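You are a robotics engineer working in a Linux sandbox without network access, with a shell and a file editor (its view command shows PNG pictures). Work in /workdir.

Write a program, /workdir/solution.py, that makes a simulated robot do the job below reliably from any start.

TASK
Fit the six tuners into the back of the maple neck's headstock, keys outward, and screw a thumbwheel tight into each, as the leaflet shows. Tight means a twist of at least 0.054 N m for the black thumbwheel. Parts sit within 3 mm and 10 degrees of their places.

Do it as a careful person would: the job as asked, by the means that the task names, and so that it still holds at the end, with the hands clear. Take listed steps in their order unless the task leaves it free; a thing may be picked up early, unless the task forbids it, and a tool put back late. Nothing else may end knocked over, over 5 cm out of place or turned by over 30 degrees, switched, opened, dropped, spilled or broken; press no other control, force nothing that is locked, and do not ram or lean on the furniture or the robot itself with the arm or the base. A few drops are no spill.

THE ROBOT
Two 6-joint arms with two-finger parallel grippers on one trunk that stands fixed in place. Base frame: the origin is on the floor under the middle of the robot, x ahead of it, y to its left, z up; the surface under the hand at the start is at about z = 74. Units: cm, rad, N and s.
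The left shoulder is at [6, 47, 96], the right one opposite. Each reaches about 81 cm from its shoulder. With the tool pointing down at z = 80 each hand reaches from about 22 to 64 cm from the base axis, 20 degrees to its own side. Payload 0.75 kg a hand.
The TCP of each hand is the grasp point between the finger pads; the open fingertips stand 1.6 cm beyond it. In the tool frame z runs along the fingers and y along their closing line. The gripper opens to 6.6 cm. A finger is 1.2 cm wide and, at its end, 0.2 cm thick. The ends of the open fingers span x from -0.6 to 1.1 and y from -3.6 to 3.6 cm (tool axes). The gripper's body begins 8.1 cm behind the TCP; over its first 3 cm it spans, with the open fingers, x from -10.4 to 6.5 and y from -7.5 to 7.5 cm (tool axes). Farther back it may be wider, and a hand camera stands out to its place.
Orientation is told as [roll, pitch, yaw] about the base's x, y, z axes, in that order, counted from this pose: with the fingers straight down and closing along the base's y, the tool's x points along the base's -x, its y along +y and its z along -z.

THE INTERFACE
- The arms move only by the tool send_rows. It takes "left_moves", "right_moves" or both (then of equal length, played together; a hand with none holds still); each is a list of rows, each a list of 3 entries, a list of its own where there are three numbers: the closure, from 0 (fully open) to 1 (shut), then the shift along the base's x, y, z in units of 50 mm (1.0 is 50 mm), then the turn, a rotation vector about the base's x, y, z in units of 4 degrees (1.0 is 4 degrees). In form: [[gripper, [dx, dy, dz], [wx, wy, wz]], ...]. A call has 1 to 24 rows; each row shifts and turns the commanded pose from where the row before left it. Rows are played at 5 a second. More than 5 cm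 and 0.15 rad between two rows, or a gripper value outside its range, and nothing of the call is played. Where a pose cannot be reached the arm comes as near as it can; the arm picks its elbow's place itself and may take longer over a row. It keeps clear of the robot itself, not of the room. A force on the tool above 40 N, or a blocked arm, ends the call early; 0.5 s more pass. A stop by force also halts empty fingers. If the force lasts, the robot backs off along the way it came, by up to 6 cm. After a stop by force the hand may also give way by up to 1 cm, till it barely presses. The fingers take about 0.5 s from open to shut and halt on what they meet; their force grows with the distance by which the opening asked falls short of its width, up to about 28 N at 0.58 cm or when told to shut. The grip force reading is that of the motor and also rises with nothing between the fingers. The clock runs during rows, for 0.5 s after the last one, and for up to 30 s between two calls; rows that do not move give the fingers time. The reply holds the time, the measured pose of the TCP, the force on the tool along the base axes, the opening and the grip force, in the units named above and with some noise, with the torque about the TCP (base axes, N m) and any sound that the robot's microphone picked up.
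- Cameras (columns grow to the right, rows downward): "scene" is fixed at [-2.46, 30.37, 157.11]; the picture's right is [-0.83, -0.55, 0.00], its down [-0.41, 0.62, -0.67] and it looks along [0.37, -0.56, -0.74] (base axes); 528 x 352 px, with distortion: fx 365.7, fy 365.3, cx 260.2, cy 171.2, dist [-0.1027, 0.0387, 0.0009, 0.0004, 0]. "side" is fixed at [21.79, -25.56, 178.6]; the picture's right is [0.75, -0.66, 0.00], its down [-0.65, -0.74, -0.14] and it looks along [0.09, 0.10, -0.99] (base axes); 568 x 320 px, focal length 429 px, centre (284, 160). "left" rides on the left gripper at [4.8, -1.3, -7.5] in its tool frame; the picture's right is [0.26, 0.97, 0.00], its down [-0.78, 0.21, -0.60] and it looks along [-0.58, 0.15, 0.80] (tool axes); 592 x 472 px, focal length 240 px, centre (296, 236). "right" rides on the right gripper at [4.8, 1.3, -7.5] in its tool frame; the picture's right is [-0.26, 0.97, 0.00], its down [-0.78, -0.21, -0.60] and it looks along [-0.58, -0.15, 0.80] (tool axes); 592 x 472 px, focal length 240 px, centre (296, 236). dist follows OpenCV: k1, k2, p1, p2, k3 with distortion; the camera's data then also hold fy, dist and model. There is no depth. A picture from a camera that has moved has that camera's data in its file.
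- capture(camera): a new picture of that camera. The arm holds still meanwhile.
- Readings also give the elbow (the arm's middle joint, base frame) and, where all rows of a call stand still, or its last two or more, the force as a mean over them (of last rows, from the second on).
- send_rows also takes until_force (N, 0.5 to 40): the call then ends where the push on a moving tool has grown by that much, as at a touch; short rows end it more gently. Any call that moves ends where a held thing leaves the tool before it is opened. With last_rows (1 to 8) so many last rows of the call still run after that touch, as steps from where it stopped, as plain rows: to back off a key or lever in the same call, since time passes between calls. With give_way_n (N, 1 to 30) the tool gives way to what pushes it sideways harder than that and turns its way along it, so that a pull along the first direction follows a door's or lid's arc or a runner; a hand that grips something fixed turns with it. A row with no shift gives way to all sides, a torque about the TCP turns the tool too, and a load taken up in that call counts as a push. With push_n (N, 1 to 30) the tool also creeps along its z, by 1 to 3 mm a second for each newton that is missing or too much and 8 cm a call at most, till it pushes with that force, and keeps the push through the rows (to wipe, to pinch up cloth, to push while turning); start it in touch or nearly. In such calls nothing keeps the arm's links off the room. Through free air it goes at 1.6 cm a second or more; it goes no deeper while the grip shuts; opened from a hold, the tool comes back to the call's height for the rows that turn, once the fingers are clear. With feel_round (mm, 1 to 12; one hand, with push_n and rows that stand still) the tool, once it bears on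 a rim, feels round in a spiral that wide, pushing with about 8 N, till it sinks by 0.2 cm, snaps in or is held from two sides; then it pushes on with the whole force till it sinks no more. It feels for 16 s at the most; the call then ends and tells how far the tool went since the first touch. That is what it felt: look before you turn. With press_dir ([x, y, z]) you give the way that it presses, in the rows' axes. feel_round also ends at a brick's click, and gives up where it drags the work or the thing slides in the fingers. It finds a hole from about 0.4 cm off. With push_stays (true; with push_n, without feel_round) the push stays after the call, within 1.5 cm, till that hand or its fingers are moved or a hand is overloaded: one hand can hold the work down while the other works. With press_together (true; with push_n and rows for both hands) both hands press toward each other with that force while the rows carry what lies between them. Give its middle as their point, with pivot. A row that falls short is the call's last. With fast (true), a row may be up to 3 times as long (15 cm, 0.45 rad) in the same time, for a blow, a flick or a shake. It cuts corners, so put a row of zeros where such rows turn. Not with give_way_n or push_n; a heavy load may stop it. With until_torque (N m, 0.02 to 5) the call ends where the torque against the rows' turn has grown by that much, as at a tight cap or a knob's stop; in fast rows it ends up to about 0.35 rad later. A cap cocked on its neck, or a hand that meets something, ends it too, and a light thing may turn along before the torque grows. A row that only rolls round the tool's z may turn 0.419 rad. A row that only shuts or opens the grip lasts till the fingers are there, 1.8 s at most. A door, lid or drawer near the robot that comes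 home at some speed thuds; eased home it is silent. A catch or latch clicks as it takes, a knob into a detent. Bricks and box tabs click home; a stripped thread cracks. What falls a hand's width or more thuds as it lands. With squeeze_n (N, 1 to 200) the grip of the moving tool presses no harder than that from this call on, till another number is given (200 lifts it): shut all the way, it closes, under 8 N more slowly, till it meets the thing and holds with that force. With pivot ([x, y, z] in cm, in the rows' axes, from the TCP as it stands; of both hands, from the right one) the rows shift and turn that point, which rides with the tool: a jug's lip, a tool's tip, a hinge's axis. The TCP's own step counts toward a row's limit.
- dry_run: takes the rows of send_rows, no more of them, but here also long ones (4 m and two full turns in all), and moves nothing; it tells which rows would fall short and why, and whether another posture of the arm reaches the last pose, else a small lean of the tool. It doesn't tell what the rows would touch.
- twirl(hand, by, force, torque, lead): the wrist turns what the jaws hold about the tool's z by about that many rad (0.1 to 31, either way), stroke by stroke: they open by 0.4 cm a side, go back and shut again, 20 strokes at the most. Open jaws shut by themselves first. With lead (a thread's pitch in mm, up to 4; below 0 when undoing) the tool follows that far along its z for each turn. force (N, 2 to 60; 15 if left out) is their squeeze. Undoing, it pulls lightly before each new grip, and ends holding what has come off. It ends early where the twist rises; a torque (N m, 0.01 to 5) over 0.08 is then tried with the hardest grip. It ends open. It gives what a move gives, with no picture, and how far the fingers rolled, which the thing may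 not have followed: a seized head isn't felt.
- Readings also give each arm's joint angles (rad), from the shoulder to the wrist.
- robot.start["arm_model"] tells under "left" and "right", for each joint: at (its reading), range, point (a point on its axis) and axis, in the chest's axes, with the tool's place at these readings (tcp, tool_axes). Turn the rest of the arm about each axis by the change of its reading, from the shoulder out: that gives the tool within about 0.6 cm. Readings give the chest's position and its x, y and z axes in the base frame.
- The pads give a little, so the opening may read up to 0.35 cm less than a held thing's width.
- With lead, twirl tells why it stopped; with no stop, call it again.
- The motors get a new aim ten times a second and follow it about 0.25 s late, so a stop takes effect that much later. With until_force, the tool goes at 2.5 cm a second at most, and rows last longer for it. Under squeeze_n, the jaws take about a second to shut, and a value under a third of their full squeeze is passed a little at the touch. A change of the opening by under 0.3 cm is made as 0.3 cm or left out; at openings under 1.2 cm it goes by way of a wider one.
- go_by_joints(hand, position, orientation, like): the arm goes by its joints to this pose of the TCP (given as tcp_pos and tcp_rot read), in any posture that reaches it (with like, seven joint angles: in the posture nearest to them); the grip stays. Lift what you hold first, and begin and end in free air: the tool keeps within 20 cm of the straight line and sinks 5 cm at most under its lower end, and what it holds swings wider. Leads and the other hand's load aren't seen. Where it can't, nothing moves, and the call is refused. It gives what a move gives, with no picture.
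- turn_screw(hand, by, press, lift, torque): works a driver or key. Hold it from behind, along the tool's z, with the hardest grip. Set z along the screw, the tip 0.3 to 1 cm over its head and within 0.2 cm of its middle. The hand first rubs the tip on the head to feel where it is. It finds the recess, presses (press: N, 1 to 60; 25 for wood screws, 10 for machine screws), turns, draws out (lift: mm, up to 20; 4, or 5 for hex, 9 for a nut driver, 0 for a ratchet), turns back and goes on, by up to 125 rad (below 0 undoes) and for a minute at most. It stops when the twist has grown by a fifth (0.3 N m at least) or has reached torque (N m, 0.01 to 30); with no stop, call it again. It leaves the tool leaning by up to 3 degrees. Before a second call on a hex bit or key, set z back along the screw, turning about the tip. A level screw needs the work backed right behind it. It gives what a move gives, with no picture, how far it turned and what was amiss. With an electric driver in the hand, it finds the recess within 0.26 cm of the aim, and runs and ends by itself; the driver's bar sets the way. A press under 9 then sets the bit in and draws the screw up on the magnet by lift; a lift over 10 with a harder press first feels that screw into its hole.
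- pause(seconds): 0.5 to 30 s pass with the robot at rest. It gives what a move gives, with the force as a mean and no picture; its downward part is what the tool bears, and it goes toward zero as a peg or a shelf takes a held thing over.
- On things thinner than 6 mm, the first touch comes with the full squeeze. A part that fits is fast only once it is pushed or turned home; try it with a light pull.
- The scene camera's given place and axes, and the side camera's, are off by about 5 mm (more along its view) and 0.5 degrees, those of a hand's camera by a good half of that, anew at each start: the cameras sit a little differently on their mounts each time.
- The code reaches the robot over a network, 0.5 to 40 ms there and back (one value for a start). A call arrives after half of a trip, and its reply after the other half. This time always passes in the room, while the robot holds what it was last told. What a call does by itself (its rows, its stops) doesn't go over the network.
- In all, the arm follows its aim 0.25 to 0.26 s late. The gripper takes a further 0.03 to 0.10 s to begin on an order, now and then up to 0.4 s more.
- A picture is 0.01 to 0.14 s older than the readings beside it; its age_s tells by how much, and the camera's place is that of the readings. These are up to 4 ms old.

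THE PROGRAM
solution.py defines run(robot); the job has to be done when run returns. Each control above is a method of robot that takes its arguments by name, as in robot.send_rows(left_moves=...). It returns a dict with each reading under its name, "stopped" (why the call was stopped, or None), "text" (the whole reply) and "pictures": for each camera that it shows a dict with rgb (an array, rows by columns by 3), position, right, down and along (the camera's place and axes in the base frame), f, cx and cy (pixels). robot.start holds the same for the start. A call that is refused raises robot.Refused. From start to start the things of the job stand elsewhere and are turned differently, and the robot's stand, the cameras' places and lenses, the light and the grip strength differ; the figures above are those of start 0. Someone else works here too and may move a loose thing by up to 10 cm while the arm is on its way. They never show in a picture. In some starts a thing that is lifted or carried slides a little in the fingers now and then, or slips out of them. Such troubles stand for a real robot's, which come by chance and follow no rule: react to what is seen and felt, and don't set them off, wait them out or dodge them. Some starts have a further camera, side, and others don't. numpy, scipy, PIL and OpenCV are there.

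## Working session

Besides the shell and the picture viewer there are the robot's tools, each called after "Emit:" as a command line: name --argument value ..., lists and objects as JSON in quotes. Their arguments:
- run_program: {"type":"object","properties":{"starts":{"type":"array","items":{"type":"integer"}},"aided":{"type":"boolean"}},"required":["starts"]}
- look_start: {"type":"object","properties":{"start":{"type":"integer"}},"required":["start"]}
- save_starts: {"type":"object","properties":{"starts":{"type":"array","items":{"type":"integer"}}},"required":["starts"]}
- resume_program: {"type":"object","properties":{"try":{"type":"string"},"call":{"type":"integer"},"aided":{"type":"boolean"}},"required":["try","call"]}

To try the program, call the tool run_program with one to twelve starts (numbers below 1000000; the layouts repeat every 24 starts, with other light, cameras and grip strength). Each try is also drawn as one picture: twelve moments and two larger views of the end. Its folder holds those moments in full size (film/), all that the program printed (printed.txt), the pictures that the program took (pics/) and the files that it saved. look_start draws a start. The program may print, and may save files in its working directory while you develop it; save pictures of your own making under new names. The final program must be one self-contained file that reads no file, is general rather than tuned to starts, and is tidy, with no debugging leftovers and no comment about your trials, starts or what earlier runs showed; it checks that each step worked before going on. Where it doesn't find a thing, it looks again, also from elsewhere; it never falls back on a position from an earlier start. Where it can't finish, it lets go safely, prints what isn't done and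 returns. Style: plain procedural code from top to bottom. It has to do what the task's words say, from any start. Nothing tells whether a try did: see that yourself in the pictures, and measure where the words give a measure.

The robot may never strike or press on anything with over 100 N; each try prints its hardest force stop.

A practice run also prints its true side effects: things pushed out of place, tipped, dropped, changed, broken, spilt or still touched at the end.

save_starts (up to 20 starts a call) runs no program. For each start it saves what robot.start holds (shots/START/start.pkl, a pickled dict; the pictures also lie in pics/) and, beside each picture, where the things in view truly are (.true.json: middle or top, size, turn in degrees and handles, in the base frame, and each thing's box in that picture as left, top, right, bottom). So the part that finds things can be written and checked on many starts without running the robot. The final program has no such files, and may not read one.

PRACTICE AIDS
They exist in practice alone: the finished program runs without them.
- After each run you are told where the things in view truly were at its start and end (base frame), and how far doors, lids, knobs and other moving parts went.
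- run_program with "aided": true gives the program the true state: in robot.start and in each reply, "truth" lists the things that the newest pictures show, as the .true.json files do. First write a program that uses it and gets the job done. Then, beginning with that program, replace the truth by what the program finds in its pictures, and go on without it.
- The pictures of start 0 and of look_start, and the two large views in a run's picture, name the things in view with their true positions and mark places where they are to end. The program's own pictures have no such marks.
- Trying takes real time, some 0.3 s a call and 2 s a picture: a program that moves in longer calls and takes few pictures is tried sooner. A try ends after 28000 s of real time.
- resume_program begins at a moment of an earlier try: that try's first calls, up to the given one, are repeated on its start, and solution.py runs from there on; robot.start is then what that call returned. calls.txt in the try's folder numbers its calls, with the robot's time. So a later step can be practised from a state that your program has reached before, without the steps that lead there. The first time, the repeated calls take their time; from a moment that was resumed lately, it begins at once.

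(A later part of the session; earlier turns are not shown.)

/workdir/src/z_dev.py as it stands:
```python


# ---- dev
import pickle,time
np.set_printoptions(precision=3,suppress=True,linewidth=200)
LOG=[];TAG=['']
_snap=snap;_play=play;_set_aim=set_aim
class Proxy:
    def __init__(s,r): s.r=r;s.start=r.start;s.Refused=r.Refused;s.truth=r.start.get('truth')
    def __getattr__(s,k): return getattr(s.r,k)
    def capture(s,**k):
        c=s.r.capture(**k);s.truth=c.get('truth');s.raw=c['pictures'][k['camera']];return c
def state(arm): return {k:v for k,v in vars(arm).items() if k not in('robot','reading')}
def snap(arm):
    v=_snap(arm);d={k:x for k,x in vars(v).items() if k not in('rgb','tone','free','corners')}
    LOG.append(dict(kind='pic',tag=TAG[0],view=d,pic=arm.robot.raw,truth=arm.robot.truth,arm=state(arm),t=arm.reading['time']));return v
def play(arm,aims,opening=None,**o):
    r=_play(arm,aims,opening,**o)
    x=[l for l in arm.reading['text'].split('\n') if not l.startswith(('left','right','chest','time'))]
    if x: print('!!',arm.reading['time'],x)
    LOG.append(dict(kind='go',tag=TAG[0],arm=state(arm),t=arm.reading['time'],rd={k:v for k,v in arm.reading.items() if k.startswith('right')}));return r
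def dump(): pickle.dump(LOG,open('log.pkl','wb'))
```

```bash
cd /workdir; ls; ls src runs; cat b.sh; wc -l src/*.py; cat src/a_head.py src/b_arm.py
```

```text
b.sh
e1.py
e10.py
e11.py
e12.py
e13.py
e2.py
e3.py
e4.py
e5.py
e6.py
e7.py
e8.py
e9.py
lib0.py
lib1.py
lib1_old.py
list.py
mk.py
mod0.py
mont.py
off.py
pics
runs
sh.py
sheet.py
shots
sol.py
solution.py
src
start0
t1.py
t10.py
t11.py
t2.py
t20.py
t21.py
t22.py
t23.py
t24.py
t25.py
t26.py
t27.py
t28.py
t29.py
t3.py
t30.py
t31.py
t32.py
t33.py
t34.py
t4.py
t5.py
t6.py
t7.py
t8.py
t9.py
v
vis0.py
runs:
003_start0
004_start8
005_start8
006_start8
007_start8
008_start8
009_start8
010_start8
011_start8
012_start8
013_start8
014_start8
015_start8
016_start8
017_start8
018_start0
018_start12
018_start15
018_start19
018_start2
018_start4
019_start19

src:
a_head.py
b_arm.py
c_cam.py
d_parts.py
e_find.py
f_plan.py
x1.py
x2.py
z_dev.py
#!/bin/bash
# b.sh exp: dev build
cd /workdir/src; cat [a-h]_*.py z_dev.py $1.py > ../solution.py; cat [a-h]_*.py > ../sol.py
   55 src/a_head.py
  234 src/b_arm.py
  225 src/c_cam.py
   96 src/d_parts.py
  262 src/e_find.py
  143 src/f_plan.py
   27 src/x1.py
   11 src/x2.py
   22 src/z_dev.py
 1075 total
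"""Fit six tuners into a guitar headstock and screw a thumbwheel tight into each.

The right arm does the work, leaning its hand where the headstock lies beyond its
upright reach. Everything is found with the right hand's camera. Lengths are in cm.
"""
from types import SimpleNamespace

import cv2
import numpy as np
from scipy import ndimage
from scipy.optimize import least_squares
from scipy.spatial.transform import Rotation

UP = np.array([0.0, 0.0, 1.0])
TOOL_DOWN = np.diag([-1.0, 1.0, -1.0])

# The arm: links, joint limits, and how far each soft joint must be led to follow.
ELBOW_OFFSET, UPPER_ARM, FOREARM, HAND = 5.955, 30.0, 30.0, 19.97
REACH = 59.3
JOINT_MIN = np.array([-2.9, -1.7, 0.1, -2.95, 0.12, -2.95])
JOINT_MAX = np.array([2.9, 1.21, 3.0, 2.95, 2.1, 2.95])
JOINT_SAG = np.array([0, -24, -8, 0, 0, 0]) * 1e-3
JOINT_PLAY = np.array([2, 19, 7, 3, 4, 4]) * 1e-3
JOINT_LEVER = np.array([60, 60, 35, 12, 21, 3])

# The hand. Its poses are those of the pinch point, just inside the fingertips.
PINCH = np.array([0.3, 0.0, 1.2])
FULL_OPENING = 6.6
# Sections of a finger in the tool frame: z, least x, greatest x, thickness.
FINGER = np.array([[1.62, -0.19, 0.79, 0.4], [-0.9, -1.12, 1.3, 1.46], [-3.2, -2.0, 1.95, 2.0],
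                   [-4.4, -2.45, 3.0, 2.1], [-6.2, -2.8, 3.0, 2.1]])
# Grids of x, y and z that outline the rest: rail, camera (twice), rear bracket (twice) and motor.
HAND_BODY = (((-2.3, 2.5), np.linspace(-7.5, 7.5, 7), (-8.1,)), ((5.7,), (0.3, 2.3), (-7.4,)),
             ((6.5,), (0.3, 2.3), (-8.5,)), ((-10.4,), (-3, -1, 1, 3), (-9.8,)),
             ((-12,), (-3, -1, 1, 3), (-12.3,)), ((-4, 3.3), (-3, 0, 3), (-10.5, -14, -18)))

# The headstock, in its own frame: x across, y toward the tip, z up from its back.
TABLE_Z = 74.0
FACE_Z = TABLE_Z + 4.6
POST_HOLES = np.array([[2.7 * side, 4.0 * k, 0] for side in (1, -1) for k in (-1, 0, 1)])
PIN_HOLES = POST_HOLES + np.outer(np.sign(POST_HOLES[:, 0]), [0.8, 0, 0]) + [0, 1.05, 0]
ALL_HOLES = np.vstack([POST_HOLES, PIN_HOLES])
HOLE_RADII = np.repeat([0.493, 0.17], 6)

# The blocks that the parts come in: half length and width, and the level of the top.
BLOCKS = (((8.25, 4), TABLE_Z + 3.2), ((6.6, 4), TABLE_Z + 1.6))
KINDS = ["treble", "bass", "wheel"]

# Heights of a thumbwheel's middle over its tuner's seat: the stem entered, and screwed home.
WHEEL_ENTERED, WHEEL_HOME = 1.7, 1.4

# Choosing grips: the most lean in degrees, how much wider than a part the fingers open.
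MOST_LEAN = 57
TAKE_GAP, RELEASE_GAP = 1.2, 0.7
STOPOVER_COST = 3


# ---------------------------------------------------------------- geometry

def turn(vector):
    return cv2.Rodrigues(np.asarray(vector, float))[0]


def turn_vector(rot):
    return Rotation.from_matrix(rot).as_rotvec()


def about_y(angle):
    return turn([0, angle, 0])


def about_z(angle):
    return turn([0, 0, angle])


def unit(vectors):
    return vectors / np.linalg.norm(vectors, axis=-1, keepdims=True)


def leaning(heading, lean, flipped=False):
    """Tool axes that lean toward a heading (degrees), the camera underneath unless flipped."""
    rot = about_z(np.radians(heading)) @ about_y(-np.radians(lean)) @ TOOL_DOWN
    return rot @ about_z(np.pi) if flipped else rot


def finger_sections(opening):
    """The corners of both fingers, section by section, about the pinch point."""
    return np.array([[[[x, side * (opening / 2 + y), z] for x, y in ((a, 0), (a, thick), (b, thick), (b, 0))]
                      for z, a, b, thick in FINGER] for side in (-1, 1)]) - PINCH


def hand_points():
    """Points on the shut hand about the pinch point, and which way along y each goes as it opens."""
    sections = finger_sections(0)
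    rings = [sections[:, k] + share * (sections[:, k + 1] - sections[:, k])
             for k, count in enumerate((6, 3, 1, 1)) for share in np.arange(count) / count]
    fingers = np.concatenate(rings, 1)
    body = np.array([[x, y, z] for xs, ys, zs in HAND_BODY for x in xs for y in ys for z in zs]) - PINCH
    return np.vstack([*fingers, body]), np.repeat([-1, 1, 0], [fingers.shape[1]] * 2 + [len(body)])


HAND_POINTS, HAND_SIDES = hand_points()


# ---------------------------------------------------------------- the arm

def forward(arm, q):
    """The pinch point, the tool axes and the Jacobian at these joint angles."""
    rot, point = np.eye(3), arm.shoulder
    axes, points = [], []
    links = ([0, 0, 0], [ELBOW_OFFSET, 0, UPPER_ARM], [0, 0, FOREARM], [0, 0, 0], [0, 0, HAND], PINCH)
    for angle, axis, link in zip(q, (2, 1, 1, 2, 1, 2), links):
        axes.append(rot[:, axis])
        points.append(point)
        rot = rot @ (about_z(angle) if axis == 2 else about_y(angle))
        point = point + rot @ link
    return point, rot, np.vstack([np.cross(axes, point - np.array(points)).T, np.transpose(axes)])


def inverse(arm, point, rot):
    """The elbow-up joint angles for one pose or many, and the distance from shoulder to wrist."""
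    wrist = point - rot @ (PINCH + HAND * UP) - arm.shoulder
    span, upper = np.linalg.norm(wrist, axis=-1), np.hypot(ELBOW_OFFSET, UPPER_ARM)
    crook = np.arctan2(ELBOW_OFFSET, UPPER_ARM)
    bend = np.arccos(np.clip((span ** 2 - upper ** 2 - FOREARM ** 2) / (2 * upper * FOREARM), -1, 1))
    rise = np.arctan2(FOREARM * np.sin(bend), upper + FOREARM * np.cos(bend))
    swing, pitch = np.arctan2(wrist[..., 1], wrist[..., 0]), np.arccos(wrist[..., 2] / span) - rise + bend
    forearm = Rotation.from_euler("ZY", np.stack([swing, pitch], -1).reshape(-1, 2)).as_matrix()
    m = np.swapaxes(forearm.reshape(rot.shape), -1, -2) @ rot
    q = [swing, pitch - bend - crook, bend + crook, np.arctan2(m[..., 1, 2], m[..., 0, 2]),
         np.arccos(np.clip(m[..., 2, 2], -1, 1)), np.arctan2(m[..., 2, 1], -m[..., 2, 0])]
    return np.stack(q, -1), span


def joints_for(arm, point, rot):
    """The joint readings at which the hand truly has this pose."""
    return inverse(arm, point, rot)[0] - arm.joint_error


def room(arm, point, rot):
    """Roughly how many cm a pose lies within the arm's reach and its joints' limits."""
    q, span = inverse(arm, point, rot)
    q = q - arm.joint_error
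    return np.minimum(REACH - span, (np.minimum(q - JOINT_MIN, JOINT_MAX - q) * [20, 25, 20, 10, 10, 10]).min(-1))


def note_reading(arm, reading):
    rot = Rotation.from_euler("xyz", reading["right_tcp_rot"]).as_matrix() @ TOOL_DOWN
    arm.reading = reading
    arm.q = inverse(arm, reading["right_tcp_pos"] + rot @ PINCH, rot)[0]
    arm.point, arm.rot, arm.jacobian = forward(arm, arm.q + arm.joint_error)
    arm.opening = reading["right_gripper_width"]


def tcp_pose(arm, q):
    point, rot, _ = forward(arm, q)
    return point - rot @ PINCH, rot


def set_aim(arm, q):
    """Move through free air so that the robot's commanded pose is exactly known."""
    arm.aim = q + JOINT_SAG
    position, rot = tcp_pose(arm, arm.aim)
    orientation = Rotation.from_matrix(rot @ TOOL_DOWN).as_euler("xyz")
    note_reading(arm, arm.robot.go_by_joints(
        hand="right", position=position.tolist(), orientation=orientation.tolist(),
        like=np.insert(arm.aim, 2, 0).tolist()))
    arm.aim_known = True


def play(arm, aims, opening=None, **options):
    """Send joint aims as rows, with one opening or one for each. False if the robot stopped."""
    if opening is None:
        opening = arm.asked_opening
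    position, rot = tcp_pose(arm, arm.aim)
    rows = []
    for aim, width in zip(aims, np.broadcast_to(opening, len(aims))):
        next_position, next_rot = tcp_pose(arm, aim)
        shift, spin = next_position - position, turn_vector(next_rot @ rot.T)
        count = int(max(np.linalg.norm(shift) / 4.9, np.linalg.norm(spin) / 0.147)) + 1
        row = [float(1 - width / FULL_OPENING), (shift / count / 5).tolist(),
               (spin / count / np.radians(4)).tolist()]
        rows += [row] * count
        position, rot = next_position, next_rot
    arm.aim, arm.asked_opening = np.array(aims[-1]), width
    for first in range(0, len(rows), 24):
        note_reading(arm, arm.robot.send_rows(right_moves=rows[first:first + 24], **options))
        if arm.reading["stopped"] or "commanded pose" in arm.reading["text"]:
            arm.aim, arm.aim_known = arm.q, False
            return False
    return True


def led(arm, path):
    """Aims that lead each joint along a path by its friction, and then ease the shoulder."""
    aims, last, lead = [], arm.q, arm.aim - arm.q
    for q in path:
        moving = np.clip(np.abs(q - last) / 0.003, 0, 1)
        arm.way = np.where(moving > 0.5, np.sign(q - last), arm.way)
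        lead = lead + moving * (JOINT_SAG + JOINT_PLAY * np.sign(q - last) - lead)
        aims.append(q + lead)
        last = q
    eased = aims[-1].copy()
    eased[1] = last[1] + JOINT_SAG[1]
    return aims + [aims[-1], eased]


def straight(arm, point, rot, step):
    spin = turn_vector(rot @ arm.rot.T)
    count = int(max(np.linalg.norm(point - arm.point) / step, np.linalg.norm(spin) / 0.12)) + 1
    return [joints_for(arm, arm.point + share * (point - arm.point), turn(share * spin) @ arm.rot)
            for share in np.arange(1, count + 1) / count]


def glide(arm, point, rot=None, step=1.0, opening=None):
    """A short straight move."""
    return play(arm, led(arm, straight(arm, point, arm.rot if rot is None else rot, step)), opening)


def travel(arm, point, rot, opening=None):
    """Go to a pose by way of the free air above the parts."""
    floor = FACE_Z + (3.8 if arm.held is None else 7)
    if not arm.aim_known:
        if arm.point[2] < FACE_Z + 7:
            glide(arm, np.r_[arm.point[:2], FACE_Z + 8], step=2)
        set_aim(arm, arm.q)
    begin, end = (np.r_[p[:2], max(p[2], floor)] for p in (arm.point, point))
    path = straight(arm, begin, arm.rot, 1.5) if begin[2] > arm.point[2] else []
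    widths = [arm.asked_opening] * len(path)
    first, last = joints_for(arm, begin, arm.rot), joints_for(arm, end, rot)
    count = int(np.max(np.abs(last - first) / [0.07, 0.08, 0.14, 0.2, 0.13, 0.2])) + 2
    for share in np.arange(1, count + 1) / count:
        q = first + share * (last - first)
        here, axes, _ = forward(arm, q + arm.joint_error)
        dip = max(floor - here[2], FACE_Z + 3 - here[2] - (HAND_POINTS @ axes[2]).min(), 0)
        path.append(q - [0, dip / 45 * (share < 1), 0, 0, 0, 0])
    count = int(np.ceil((end[2] - point[2]) / 1.5))
    path += [joints_for(arm, end + (point - end) * (k + 1) / count, rot) for k in range(count)]
    aims = led(arm, path)
    return play(arm, aims, widths + [opening or arm.asked_opening] * (len(aims) - len(widths)))


def nudge(arm, point, rot, rows=1):
    """A fine step. The shoulder has the most friction, so it rests and the others do the work."""
    weight = np.array([1, 1, 1, 3, 3, 3])
    jacobian = arm.jacobian * weight[:, None] * [1, 0, 1, 1, 1, 1]
    error = np.r_[point - arm.point, turn_vector(rot @ arm.rot.T)] * weight
    step = 0.9 * np.linalg.solve(jacobian.T @ jacobian + 0.3 * np.eye(6), jacobian.T @ error)
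    way = np.sign(step) * (np.abs(step) * JOINT_LEVER > 0.02)
    lead, edge = arm.aim - arm.q, JOINT_SAG + JOINT_PLAY * way
    crossed = lead + 1.5 * JOINT_PLAY * way
    lead = np.where((way == arm.way) | (way == 0), lead, np.where((crossed - edge) * way > 0, edge, crossed))
    lead[1] = JOINT_SAG[1]
    arm.way = np.where(way == 0, arm.way, way)
    aims = [arm.q + lead + step * np.abs(way) * (k + 1) / rows for k in range(rows)]
    return play(arm, aims + aims[-1:])


def settle(arm, point, rot, across=0.08, upright=0.15, tries=6):
    """Nudge until the hand is within these distances of a place."""
    for _ in range(tries):
        error = point - arm.point
        if np.linalg.norm(error[:2]) < across and abs(error[2]) < upright:
            break
        if abs(error[2]) > 1.2:
            glide(arm, point, rot)
        else:
            nudge(arm, point, rot)


def grip(arm, opening, **options):
    return play(arm, [arm.aim] * 2, opening, **options)


def take_arm(robot):
    """Park the left hand out of the way and take charge of the right arm."""
    start = robot.start
    shoulder = np.add(start["arm_model"]["right"]["point"][1], np.round(start["chest position"], 1))
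    arm = SimpleNamespace(robot=robot, shoulder=shoulder, joint_error=np.zeros(6), way=np.zeros(6),
                          asked_opening=FULL_OPENING, aim_known=False, held=None)
    note_reading(arm, start)
    arm.aim = arm.q
    picture = start["pictures"]["right"]
    arm.given_mount = ((picture["position"] - arm.point) @ arm.rot, arm.rot.T @ camera_axes(picture))
    arm.mount = arm.given_mount
    shift = (np.array([28, 30, 108]) - start["left_tcp_pos"]) / 5
    count = int(np.linalg.norm(shift) / 0.9) + 1
    robot.send_rows(left_moves=[[0, (shift / count).tolist(), [0, 0, 0]]] * count)
    return arm
```

```bash
cd /workdir; cat src/c_cam.py src/d_parts.py
```

```text
# ---------------------------------------------------------------- the hand's camera

def camera_axes(picture):
    axes = np.transpose([picture["right"], picture["down"], picture["along"]])
    return Rotation.from_matrix(axes).as_matrix()


def place_view(arm, view):
    """Work out where the camera was, and which pixels the fingers leave free."""
    view.point, view.rot, _ = forward(arm, view.q + arm.joint_error)
    view.position, view.axes = view.point + view.rot @ arm.mount[0], view.rot @ arm.mount[1]
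    free = np.zeros(view.rgb.shape[:2], np.uint8)
    free[:360] = 1
    sections = finger_sections(view.opening)
    for piece in np.concatenate([sections[:, :-1], sections[:, 1:]], 2).reshape(-1, 8, 3):
        pixels = project(view, view.point + piece @ view.rot.T)
        cv2.fillConvexPoly(free, cv2.convexHull(np.int32(pixels.round())), 0)
    view.free = np.float32(cv2.erode(free, np.ones((5, 5), np.uint8), borderValue=0))


def snap(arm):
    picture = arm.robot.capture(camera="right")["pictures"]["right"]
    rot = camera_axes(picture) @ arm.given_mount[1].T
    rgb = cv2.GaussianBlur(picture["rgb"].astype(np.float32), (0, 0), 0.6)
    view = SimpleNamespace(
        rgb=rgb, tone=np.log(rgb + 25), corners=None, focal=picture["f"], opening=arm.opening,
        centre=np.array([picture["cx"], picture["cy"]]) - 0.5,
        q=inverse(arm, picture["position"] - rot @ arm.given_mount[0], rot)[0])
    place_view(arm, view)
    return view


def project(view, points):
    local = (points - view.position) @ view.axes
    return local[..., :2] / np.maximum(local[..., 2:], 0.1) * view.focal + view.centre


def on_level(view, pixels, z):
    """Where the rays through pixels meet the level z."""
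    flat = (np.asarray(pixels) - view.centre) / view.focal
    rays = np.concatenate([flat, np.ones(flat.shape[:-1] + (1,))], -1) @ view.axes.T
    return view.position + rays * (z - view.position[2]) / np.minimum(rays[..., 2:], -1e-3)


def sample(image, pixels):
    """The image's values at pixels, interpolated."""
    flat = np.float32(pixels).reshape(-1, pixels.shape[-2], 2)
    values = cv2.remap(image, flat, None, cv2.INTER_LINEAR, borderMode=cv2.BORDER_REPLICATE)
    return values.reshape(pixels.shape[:-1] + image.shape[2:])


def bearing(arm, point):
    return np.degrees(np.arctan2(*(point - arm.shoulder)[1::-1]))


def viewing_pose(arm, target, distance, heading, lean):
    """The least leaning pose in reach that shows a target in the picture's free upper half."""
    for more in range(0, 80, 4):
        rot = leaning(heading, min(lean + more, 48))
        ray = rot @ arm.mount[1] @ unit(np.array([0, -0.45, 1]))
        point = target - rot @ arm.mount[0] - ray * (distance + max(lean + more - 48, 0) / 2)
        point = point + ray * max(FACE_Z + 3.8 - point[2], 0) / ray[2]
        if room(arm, point, rot) > 0:
            break
    return point, rot


def look_at(arm, target, distance, swing=0, lean=-5):
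    """Take a picture of a place, from a heading that differs by swing from the arm's own."""
    travel(arm, *viewing_pose(arm, target, distance, bearing(arm, target) + swing, lean), FULL_OPENING)
    return snap(arm)


def finger_edges(opening):
    """Points on the fingers' outlines in the tool frame, and the edges' directions there."""
    near = np.array([0.768, opening / 2 + 0.009, 1.612]) - PINCH
    far = np.array([-0.173, opening / 2 + 0.009, 1.623]) - PINCH
    outer = near + [0, 0.38, 0]
    edges = ((far, near, 8), (far + [-1.274, 0.36, -3.5], far, 16), (outer, outer + [0.51, 1.06, -2.5], 16))
    points, ways = [], []
    for side in (-1, 1):
        for a, b, count in edges:
            points.append((a + (b - a) * np.linspace(0.12, 0.88, count)[:, None]) * [1, side, 1])
            ways.append(np.tile((b - a) * [side, 1, side], (count, 1)))
    return np.vstack(points), np.vstack(ways)


def rising_edges(gray, pixels, normals, reach):
    """How far along each normal the steepest step from dark to light lies, and its strength."""
    steps = np.arange(-reach - 1.5, reach + 1.51, 0.25)
    values = sample(gray, pixels[:, None] + steps[:, None] * normals[:, None])
    slope = ndimage.gaussian_filter1d(values, 2, axis=1, order=1)
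    rows, best = np.arange(len(pixels)), slope[:, 6:-6].argmax(1) + 6
    a, b, c = (slope[rows, best + k] for k in (-1, 0, 1))
    offset = steps[best] + 0.25 * np.clip(0.5 * (a - c) / np.minimum(a - 2 * b + c, -1e-6), -1, 1)
    return offset, b / (values[rows, best] + 10)


def calibrate_mount(arm, views):
    """Find where the camera truly sits from the outlines of the fingers."""
    mount, axes = arm.mount
    for reach in (14, 8, 4, 2, 2):
        seen = []
        for view in views:
            eye = SimpleNamespace(position=mount, axes=axes, focal=view.focal, centre=view.centre)
            points, ways = finger_edges(view.opening)
            pixels = project(eye, points)
            normals = unit(project(eye, points + 0.01 * ways) - pixels)[:, ::-1] * [1, -1]
            offset, strength = rising_edges(view.rgb.mean(2), pixels, normals, reach)
            good = strength > 0.012
            seen.append((points[good], (pixels + offset[:, None] * normals)[good], normals[good]))
        points, pixels, normals = (np.vstack(part) for part in zip(*seen))

        def misfit(position):
            eye.position = position
            return np.r_[((project(eye, points) - pixels) * normals).sum(1), position - arm.given_mount[0]]

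        mount = least_squares(misfit, mount, loss="soft_l1", f_scale=0.4).x
    arm.mount = arm.finger_mount = (mount, axes)


# ---------------------------------------------------------------- the headstock

def hole_rims(view):
    """The rims of the dark round holes in light wood, as rings of pixels."""
    red = np.ascontiguousarray(view.rgb[..., 0])
    around = cv2.morphologyEx(red, cv2.MORPH_CLOSE, np.ones((45, 45), np.uint8))
    angles = np.linspace(0, 2 * np.pi, 24, endpoint=False)
    circle, steps = np.c_[np.cos(angles), np.sin(angles)], np.arange(-2.5, 3.6, 0.25)
    rims = []
    for share in (0.45, 0.6, 0.72):
        count, labels, stats, middles = cv2.connectedComponentsWithStats(np.uint8(red < share * around))
        for k in range(1, count):
            x, y, w, h, area = stats[k]
            if not 4 <= area <= 2500 or min(x, y, red.shape[1] - x - w, red.shape[0] - y - h) < 3:
                continue
            if any(np.linalg.norm(middles[k] - rim.mean(0)) < 3 + 0.3 * area ** 0.5 for rim in rims):
                continue
            spread = np.cov(np.nonzero(labels[y:y + h, x:x + w].T == k)) + np.eye(2) / 12
            variance, axes = np.linalg.eigh(spread)
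            radii = 2 * np.sqrt(variance)
            if area < 0.85 * np.pi * radii.prod() or radii[0] < 0.25 * radii[1]:
                continue
            ring, normals = middles[k] + (circle * radii) @ axes.T, unit((circle / radii) @ axes.T)
            colours = sample(view.rgb, ring[:, None] + steps[:, None] * normals[:, None])
            r, g, b = colours[:, -1].T
            if np.mean((r > 1.15 * g) & (r > 1.5 * b)) < 0.9:
                continue
            rim = []
            for pixel, normal, values in zip(ring, normals, colours[..., 0]):
                half = (values.min() + values[-3:].mean()) / 2
                dark = np.nonzero(values < half)[0]
                if len(dark) and dark[-1] < len(steps) - 1:
                    j = dark[-1]
                    rim.append(pixel + normal * np.interp(half, values[j:j + 2], steps[j:j + 2]))
            if len(rim) > 20:
                rims.append(np.array(rim))
    return rims


def circle_through(points):
    """Middle and radius of the level circle nearest to points."""
    flat = points[:, :2]
    a, b, c = np.linalg.lstsq(np.c_[2 * flat, np.ones(len(flat))], (flat ** 2).sum(1), rcond=None)[0]
    return np.array([a, b, np.sqrt(max(c + a * a + b * b, 0))])


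def camera_over_headstock(view):
    """The camera's pose in the headstock's frame, from its pattern of holes; None if not seen."""
    rims = hole_rims(view)
    if len(rims) < 7:
        return None
    circles = np.array([circle_through(on_level(view, rim, FACE_Z)) for rim in rims])
    alike = np.abs(circles[:, 2:] / HOLE_RADII - 1) < 0.4
    guesses = []
    for yaw in np.radians(np.arange(-24, 25, 6)):
        pattern = (ALL_HOLES @ about_z(yaw).T)[:, :2]
        for k, j in zip(*np.nonzero(alike[:, :6])):
            origin = circles[k, :2] - pattern[j]
            gaps = np.linalg.norm(circles[:, None, :2] - origin - pattern, axis=2) + 9 * ~alike
            guesses.append((np.minimum(gaps.min(0), 1).sum(), yaw, origin, gaps))
    if not guesses:
        return None
    _, yaw, origin, gaps = min(guesses, key=lambda guess: guess[0])
    pairs = [(rims[gaps[:, j].argmin()], j) for j in range(12) if gaps[:, j].min() < 1]
    if len(pairs) < 7 or sum(j < 6 for _, j in pairs) < 5:
        return None
    position, axes = (view.position - np.r_[origin, FACE_Z]) @ about_z(yaw), about_z(-yaw) @ view.axes
    eye = SimpleNamespace(focal=view.focal, centre=view.centre)

    def misfit(change):
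        eye.position, eye.axes = position + change[:3], turn(change[3:]) @ axes
        return np.ravel([(circle_through(on_level(eye, rim, 0)) - np.r_[ALL_HOLES[j, :2], HOLE_RADII[j]])
                         * [1, 1, 0.3] * view.focal / np.linalg.norm(ALL_HOLES[j] - position) for rim, j in pairs])

    fit = least_squares(misfit, np.zeros(6), loss="soft_l1", f_scale=0.2)
    return (eye.position, eye.axes) if np.std(misfit(fit.x)) < 0.25 else None
def calibrate(arm, sightings):
    """Fit the joints' errors and the camera's tilt so that all sightings of the headstock agree.

    Returns the headstock's pose.
    """
    mount, axes = arm.finger_mount

    def misfit(x):
        errors = [x[:6] / 0.05, x[6:9] / 0.005, x[9:12] / 0.03, x[14:] / 0.01]
        for view, (position, rot) in sightings:
            point, tool, _ = forward(arm, view.q + x[:6])
            tool = tool @ turn(x[6:9])
            seen = np.r_[x[12:14], FACE_Z] + about_z(x[14]) @ position
            errors += [(point + tool @ (mount + x[9:12]) - seen) / 0.05,
                       turn_vector(tool @ axes @ (about_z(x[14]) @ rot).T) / 0.003]
        return np.concatenate(errors)

    view, (position, _) = sightings[0]
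    guess = np.r_[np.zeros(12), (view.position - position)[:2], 0]
    x = least_squares(misfit, guess, loss="soft_l1", f_scale=2).x
    arm.joint_error = x[:6]
    arm.mount = (turn(x[6:9]) @ (mount + x[9:12]), turn(x[6:9]) @ axes)
    note_reading(arm, arm.reading)
    return SimpleNamespace(point=np.r_[x[12:14], FACE_Z], rot=about_z(x[14]))


# ---------------------------------------------------------------- the parts' shapes

def cone(*rings, middle=(0, 0)):
    """Corner points of a round piece along z, from pairs of radius and height."""
    angles = np.linspace(0, 2 * np.pi, 24, endpoint=False)
    return np.vstack([np.c_[middle[0] + r * np.cos(angles), middle[1] + r * np.sin(angles), np.full(24, z)]
                      for r, z in rings])


def rounded_box(low, high, radius):
    ways = np.array([way for way in np.ndindex(5, 5, 5) if way != (2, 2, 2)]) - 2.0
    ways = ways[(ways != 0).all(1) | (np.abs(ways).max(1) == 2)]
    corners = [np.where(ways + tie > 0, np.subtract(high, radius), np.add(low, radius))
               for tie in np.array(list(np.ndindex(2, 2, 2))) - 0.5]
    return np.unique(np.vstack([corner + radius * unit(ways) for corner in corners]), axis=0)


def tuner_pieces(side):
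    """Key, drum, gear box, collar, shaft, bushing, post and pin. The origin is the middle of the
    face that rests on the wood; z points to the dome, and y to the key on the treble side."""
    pieces = [rounded_box([-1.84, 2.3, 0.13], [-0.02, 3.9, 0.83], 0.32),
              cone((0.94, 0), (0.94, 1.02), (0.37, 1.4)),
              rounded_box([-1.32, -0.72, 0], [-0.6, 1.45, 0.92], 0.1),
              cone((0.37, 1.45), (0.37, 1.7), middle=(-0.93, 0.48))[:, [0, 2, 1]],
              cone((0.19, 1.7), (0.19, 2.3), middle=(-0.93, 0.48))[:, [0, 2, 1]],
              cone((0.47, 0), (0.47, -0.87)),
              cone((0.26, 0), (0.26, -2.55)),
              cone((0.12, 0), (0.12, -0.37), middle=(-1.03, 0.82))]
    return [piece * [1, side, 1] for piece in pieces]


PIECES = {"treble": tuner_pieces(1), "bass": tuner_pieces(-1),
          "wheel": [cone((0.93, 0.14), (0.93, 0.75), (0.85, 0.8)), cone((0.19, 0.14), (0.19, -0.8))]}
# The directions of their own that point upward when parts lie loose.
TUNER_RESTS = [(0.987, 0.163, 0), (0.92, 0.115, 0.39), (-0.965, -0.26, 0), (-0.93, -0.28, 0.25),
               (0.07, -0.13, -0.99), (0.5, 0.045, -0.865), (-0.49, -0.21, -0.84), (0.35, 0.935, 0),
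               (0, -0.63, 0.78)]
RESTS = {"treble": TUNER_RESTS, "bass": TUNER_RESTS, "wheel": [(0, 0, 1), (1, 0, 0), (0.76, 0, 0.65), (0, 0, -1)]}
STOPOVER_RESTS = {"treble": TUNER_RESTS[0:3:2], "bass": TUNER_RESTS[0:3:2], "wheel": RESTS["wheel"][1:3]}


def new_part(kind, point, rot, sunk=False, score=0.0):
    """A part at a pose; a sunk one has its post or stem hidden in a hole."""
    return SimpleNamespace(kind=kind, point=np.array(point, float), rot=rot, sunk=sunk, score=score)


def shown_pieces(part):
    return PIECES[part.kind][:(1 if part.kind == "wheel" else 5) if part.sunk else None]


def middle_of(part):
    return part.point + part.rot @ [0, 0, 0.45]


def resting(kind, up, level):
    """A part that lies on a level with this direction of its own upward."""
    up = unit(np.multiply(up, [1, -1 if kind == "bass" else 1, 1.0]))
    rot = Rotation.align_vectors([UP], [up])[0].as_matrix()
    return new_part(kind, [0, 0, level - (np.vstack(PIECES[kind]) @ up).min()], rot)


def across(along):
    """Two axes square to a direction, and that direction, as columns."""
    along = unit(along)
    right = unit(np.cross(along, np.eye(3)[np.abs(along).argmin()]))
    return np.transpose([right, np.cross(along, right), along])


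def outline(pieces, eye, spacing):
    """Points on the outline of convex pieces as seen from an eye, and their outward normals."""
    axes = across(-eye)

    def flat(points):
        local = (points - eye) @ axes
        return local[:, :2] / local[:, 2:] * np.linalg.norm(eye)

    hulls, points, normals, owners = [], [], [], []
    for k, piece in enumerate(pieces):
        corners = piece[cv2.convexHull(np.float32(flat(piece)), returnPoints=False)[:, 0]]
        corners = np.vstack([corners, corners[:1]])
        hulls.append(flat(corners))
        lengths = np.r_[0, np.cumsum(np.linalg.norm(np.diff(hulls[k], axis=0), axis=1))]
        marks = np.arange(spacing / 2, lengths[-1], spacing)
        edge = np.searchsorted(lengths, marks) - 1
        ways = corners[edge + 1] - corners[edge]
        points.append(corners[edge] + ways * ((marks - lengths[edge]) / np.diff(lengths)[edge])[:, None])
        normals.append(unit(np.cross(ways, points[k] - eye)))
        owners += [k] * len(marks)
    points, normals, owners = np.vstack(points), np.vstack(normals), np.array(owners)
    beside, free = flat(points + 0.12 * normals), np.ones(len(points), bool)
    for k, hull in enumerate(hulls):
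        ways, gaps = np.diff(hull, axis=0), beside[:, None] - hull[:-1]
        free &= (owners == k) | (ways[:, 0] * gaps[..., 1] < ways[:, 1] * gaps[..., 0]).any(1)
    return points[free], normals[free]
```

```bash
cd /workdir; cat src/e_find.py
```

```text
# ---------------------------------------------------------------- finding parts in pictures

EYES = Rotation.random(400, random_state=0).apply(UP)
OUTLINES = {}


def rough_outlines(part):
    """Outlines of 48 points each, as seen from all of the directions in EYES."""
    if (part.kind, part.sunk) not in OUTLINES:
        rings = [np.hstack(outline(shown_pieces(part), 20 * eye, 0.08)) for eye in EYES]
        OUTLINES[part.kind, part.sunk] = np.array(
            [ring[np.linspace(0, len(ring) - 1, 48).astype(int)] for ring in rings])
    return OUTLINES[part.kind, part.sunk]


def sees(view, points):
    near = np.linalg.norm(points - view.position, axis=-1) < 36
    return near & (sample(view.free, project(view, points)) > 0.9)


def edge_patch(view, middle):
    """For 16 directions, where near a place an edge has a calm background beyond it; 10 px a cm."""
    axes = across(middle - view.position)
    grid = np.dstack(np.meshgrid(*2 * [np.arange(-140, 140) / 20 + 0.025]))
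    pixels = project(view, middle + grid @ axes[:, :2].T)
    tone = cv2.resize(sample(view.tone, pixels), (140, 140), interpolation=cv2.INTER_AREA)
    free = sample(view.free, pixels[::2, ::2]) > 0.9
    dx, dy = cv2.Sobel(tone, -1, 1, 0) / 8, cv2.Sobel(tone, -1, 0, 1) / 8
    xx, xy, yy = (dx * dx).sum(2), (dx * dy).sum(2), (dy * dy).sum(2)
    busy = cv2.blur(np.sqrt(xx + yy), (3, 3))
    maps = []
    for angle in np.arange(16) * np.pi / 8:
        c, s = float(np.cos(angle)), float(np.sin(angle))
        square = np.maximum(c * c * xx + 2 * c * s * xy + s * s * yy, 0)
        beyond = cv2.warpAffine(busy, np.array([[1, 0, -3.5 * c], [0, 1, -3.5 * s]]), (140, 140), borderValue=1)
        edge = np.sqrt(square) / (np.sqrt(square) + 0.07 + 1.5 * beyond) * (square / (xx + yy + 1e-9)) ** 4
        edge = cv2.GaussianBlur(cv2.dilate(edge * free, np.ones((3, 3), np.uint8)), (0, 0), 0.8)
        maps.append(np.where(free, edge, 0.25))
    return axes, np.float32(maps)


def search(views, spot, guesses, span):
    """Slide and turn each guess about a spot to where it fits roughly best; the best come first."""
    steps = np.arange(-span, span + 0.01, 0.25)
    shifts = np.array([[x, y, 0] for x in steps for y in steps])
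    patches = [(view, *edge_patch(view, spot)) for view in views]
    found = []
    for guess in guesses:
        round_part = guess.kind == "wheel" and abs(guess.rot[2, 2]) > 0.99
        rots = np.array([about_z(yaw) @ guess.rot for yaw in np.radians(np.arange(1 if round_part else 36) * 10)])
        origins = np.c_[spot[:2] - (rots @ [0, 0, 0.45])[:, :2], np.full(len(rots), guess.point[2])]
        score = 0
        for view, axes, maps in patches:
            rings = rough_outlines(guess)[((view.position - spot) @ rots @ EYES.T).argmax(1)]
            local = (rings[..., :3] @ rots.transpose(0, 2, 1) + origins[:, None] - view.position) @ axes
            normals = rings[..., 3:] @ rots.transpose(0, 2, 1) @ axes
            pixels = local[..., :2] / local[..., 2:] * np.linalg.norm(spot - view.position) * 10 + 69.5
            way = np.round(np.arctan2(normals[..., 1], normals[..., 0]) * 8 / np.pi) % 16
            index = (way * 140 * 140 + pixels.round() @ [1, 140]).astype(np.int32)
            moves = ((shifts @ axes[:, :2] * 10).round() @ [1, 140]).astype(np.int32)
            score = score + maps.take(index[..., None] + moves, mode="clip").mean(1) / len(views)
        k, j = np.unravel_index(score.argmax(), score.shape)
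        found.append(new_part(guess.kind, origins[k] + shifts[j], rots[k], guess.sunk, score[k, j]))
    return sorted(found, key=lambda part: -part.score)


def nearest_edges(view, points, normals, reach):
    """How far along each normal a likely outline lies within reach, how likely it is, and if it shows."""
    slant = np.linalg.norm(project(view, points + 0.01 * normals) - project(view, points), axis=1) / 0.01 + 1e-3
    count = int(reach * np.median(slant) / 0.5) + 2
    steps = np.arange(-count - 4, count + 10) * 0.5 / slant[:, None]
    line = project(view, points[:, None] + steps[..., None] * normals[:, None])
    steep = 2 * np.linalg.norm(ndimage.gaussian_filter1d(sample(view.tone, line), 1, axis=1, order=1), axis=2)
    beyond = np.roll(ndimage.uniform_filter1d(steep, 5, axis=1), -7, axis=1)
    likely = steep / (steep + 0.04 + 1.5 * beyond) * (steep == ndimage.maximum_filter1d(steep, 5, axis=1))
    near = (likely * np.exp(-(steps / (reach + 0.5 / slant[:, None])) ** 2))[:, 4:-9]
    rows, best = np.arange(len(points)), near.argmax(1) + 4
    a, b, c = (steep[rows, best + k] for k in (-1, 0, 1))
    offset = steps[rows, best] + np.clip(0.5 * (a - c) / np.minimum(a - 2 * b + c, -1e-6), -1, 1) * 0.5 / slant
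    return offset, likely[rows, best], (sample(view.free, line[:, count + 2:count + 9:3]) > 0.9).all(1)


def fit_part(part, views, slack=(0.5, 0.5, 0.2, 0.1, 0.1, 0.2), axes=np.eye(3)):
    """Move a part till its outline lies on the views' edges.

    Slack is how far it may shift along and turn about the axes. The score is the share
    of the outline that edges bear out, less something for the slack used.
    """
    point, rot, change = part.point, part.rot, np.zeros(6)
    hold = (0.15 / np.array(slack)) ** 2
    for reach in (0.35, 0.25, 0.18, 0.12, 0.1):
        rows, offsets, weights = [], [], []
        for view in views:
            points, normals = outline(shown_pieces(part), (view.position - point) @ rot,
                                      0.1 if part.kind == "wheel" else 0.14)
            points, normals = points @ rot.T, normals @ rot.T
            offset, likely, shows = nearest_edges(view, point + points, normals, reach)
            rows.append(np.c_[normals @ axes, np.cross(points, normals) @ axes][shows])
            offsets.append(offset[shows])
            weights.append(np.clip((likely[shows] - 0.2) / 0.35, 0, 1))
        rows, offsets, weights = np.vstack(rows), np.concatenate(offsets), np.concatenate(weights)
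        step = np.zeros(6)
        for _ in range(4):
            weight = weights / (1 + ((offsets - rows @ step) / (0.5 * reach)) ** 2) ** 2
            step = np.linalg.solve(rows.T * weight @ rows + np.diag(hold), rows.T * weight @ offsets - hold * change)
        point, rot, change = point + axes @ step[:3], turn(axes @ step[3:]) @ rot, change + step
    score = (weights * np.exp(-((offsets - rows @ step) / 0.1) ** 2)).sum() / max(len(weights), 20)
    return new_part(part.kind, point, rot, part.sunk, score - 0.02 * np.linalg.norm(change / slack))


def cornerness(view):
    if view.corners is None:
        gray = view.tone.mean(2)
        dx, dy = cv2.Sobel(gray, -1, 1, 0) / 8, cv2.Sobel(gray, -1, 0, 1) / 8
        a, b, c = (cv2.GaussianBlur(product, (0, 0), 4) for product in (dx * dx, dx * dy, dy * dy))
        view.corners = np.sqrt(np.maximum((a + c) / 2 - np.hypot((a - c) / 2, b), 0))
    return view.corners


def mean_over(views, images, points):
    """The mean of the views' images at points, and the number of views that see each."""
    seen = np.array([sees(view, points) for view in views])
    values = np.array([sample(image, project(view, points)) for view, image in zip(views, images)])
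    return (values * seen).sum(0) / np.maximum(seen.sum(0), 1), seen.sum(0)


def busy_spots(views, points):
    """Those of a grid of points at which all views show fine detail, and how much."""
    mean, count = mean_over(views, [np.log(cornerness(view) + 0.005) for view in views], points)
    detail = ndimage.gaussian_filter(np.exp(mean) * (count > 1), 1.5)
    peaks = (detail == ndimage.maximum_filter(detail, 7)) & (detail > 0.018)
    return list(zip(points[peaks], detail[peaks]))


def woodiness(view):
    """1 where a pixel has the warm colour of wood, -1 where it has the mat's green, else nearly 0."""
    red, green, blue = np.log(view.rgb + 8).transpose(2, 0, 1)
    mat = (green - red > 0.15) & (view.free > 0)
    wood = red - blue > 0.5 + (np.median((red - blue)[mat]) if mat.any() else 0)
    return np.float32(np.where(wood, 1, np.where(mat, -1, -0.3)))


# ---------------------------------------------------------------- the bench

def prism(middle, top, half=(0, 0), yaw=0.0, radius=0.0):
    """An upright obstacle: a rectangle, widened by a radius, up to a height."""
    return np.array([middle[0], middle[1], yaw, half[0], half[1], radius, top])


def beside(prisms, points):
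    """The level distances from points (..., 3) to the prisms' sides, as (..., prisms)."""
    x, y, yaw, half_x, half_y, radius, _ = np.float32(prisms).T
    dx, dy = points[..., :1] - x, points[..., 1:2] - y
    u = np.abs(dx * np.cos(yaw) + dy * np.sin(yaw)) - half_x
    v = np.abs(dy * np.cos(yaw) - dx * np.sin(yaw)) - half_y
    return np.hypot(np.maximum(u, 0), np.maximum(v, 0)) + np.minimum(np.maximum(u, v), 0) - radius


def bench_grid(head, z):
    x, y = np.meshgrid(np.arange(-29.5, 11, 0.25), np.arange(-58, 21, 0.25), indexing="ij")
    return np.dstack([x + head.point[0], y + head.point[1], np.full(x.shape, z)])


def fixed_prisms(head):
    """The table, the headstock, the neck in its cradle, the leaflet and the next bench's tools."""
    yaw = turn_vector(head.rot)[2]
    return [prism(head.point + head.rot @ [x, y, 0], top, half, yaw) for x, y, top, half in (
        (0, 0, TABLE_Z, (99, 99)), (0, 0.8, FACE_Z, (4.4, 8.8)), (0, -34, FACE_Z + 0.3, (4.5, 26)),
        (34, 0, 105, (20, 60)), (0, 39, FACE_Z + 1.5, (60, 20)))]


def match_block(points, votes, half):
    """The place and yaw at which a rectangle matches a grid of votes best."""
    cells = np.dstack(np.meshgrid(*2 * [np.arange(-11, 11.1, 0.25)], indexing="ij"))
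    options = []
    for yaw in np.radians(np.arange(0, 180, 2)):
        gap = beside([prism((0, 0), 0, half, yaw)], cells)[..., 0]
        pattern = np.clip(-gap / 0.2, -1, 1) * np.clip(2 - np.abs(gap) * 1.5, 0.2 * (gap < 0), 1)
        match = cv2.filter2D(np.float32(votes), -1, pattern / np.abs(pattern).sum(), borderType=cv2.BORDER_CONSTANT)
        middle = points.reshape(-1, 3)[match.argmax()]
        options.append((match.max(), prism(middle, middle[2], half, yaw)))
    return max(options, key=lambda option: option[0])


def find_blocks(views, head):
    """The two wooden blocks that the parts came in, as prisms."""
    images, options = [woodiness(view) for view in views], []
    grids = [bench_grid(head, top) for _, top in BLOCKS]
    votes = [mean_over(views, images, points)[0] for points in grids]
    for order in ((0, 1), (1, 0)):
        total, blocks = 0, []
        for k in order:
            free = beside(blocks + fixed_prisms(head)[1:], grids[k]).min(-1) > 0.5
            match, block = match_block(grids[k], votes[k] * free, BLOCKS[k][0])
            total, blocks = total + match, blocks + [block] * int(match > 0.3)
        options.append((total, blocks))
    return max(options, key=lambda option: option[0])[1]


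def guesses_on(level, kinds):
    """The ways in which parts can lie on a level, or stand in a hole there."""
    guesses = [resting(kind, up, level) for kind in kinds for up in RESTS[kind]]
    if level > TABLE_Z:
        guesses += [new_part(kind, [0, 0, level], np.eye(3), sunk=True) for kind in kinds]
    return guesses


def belief(part):
    """A fit's score, weighed: chrome outlines score lower, and wheels mostly stand upright."""
    return part.score + (0.12 if part.kind != "wheel" else 0.04 * (part.rot[2, 2] > 0.95))


def identify(views, spot, guesses, span=1.25):
    """The guess that the views bear out best near a spot."""
    views = sorted((view for view in views if sees(view, spot[None])[0]),
                   key=lambda view: np.linalg.norm(view.position - spot))[:4]
    if len(views) < 2:
        return new_part("wheel", spot, np.eye(3))
    rough = search(views, spot, guesses, span)
    tried = [part for part in rough if part.kind == "wheel"][:5] + [part for part in rough if part.kind != "wheel"][:5]
    return max((fit_part(part, views) for part in tried if part.score > 0.25), key=belief, default=rough[0])


def part_prisms(part):
    prisms = []
    for piece in shown_pieces(part):
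        points = part.point + piece @ part.rot.T
        middle, size, angle = cv2.minAreaRect(np.float32(points[:, :2]))
        radius = min(size) * (0.2 if len(piece) > 100 else 0.45)
        prisms.append(prism(middle, points[:, 2].max(), np.divide(size, 2) - radius, np.radians(angle), radius))
    return prisms


def overlap(part, other):
    middles = np.array([part.point + part.rot @ piece.mean(0) for piece in shown_pieces(part)[:2]])
    return beside(part_prisms(other), middles).min() < 0.35


def find_parts(views, bench):
    """All loose tuners and thumbwheels that the views show on the mat, the blocks and the headstock."""
    fixed, found = fixed_prisms(bench.head), []
    for support in fixed[:2] + bench.blocks:
        for spot, detail in busy_spots(views, bench_grid(bench.head, support[-1] + 1)):
            gaps = beside([support] + fixed[1:] + bench.blocks, spot)
            if gaps[0] < 0.5 and (support[-1] > TABLE_Z or gaps[1:].min() > 0.2):
                found.append(identify(views, spot, guesses_on(support[-1], KINDS if detail > 0.05 else ["wheel"])))
    parts = []
    for part in sorted(found, key=belief, reverse=True):
        if belief(part) > 0.56 and not any(overlap(part, other) for other in parts + fitted_parts(bench)):
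            parts.append(part)
    return parts


def fitted_parts(bench):
    return [part for part in bench.tuners + bench.wheels if part is not None]


def obstacles(bench, *but):
    parts = [part for part in bench.loose + fitted_parts(bench) if not any(part is other for other in but)]
    return np.array(fixed_prisms(bench.head) + bench.blocks + [one for part in parts for one in part_prisms(part)])
```

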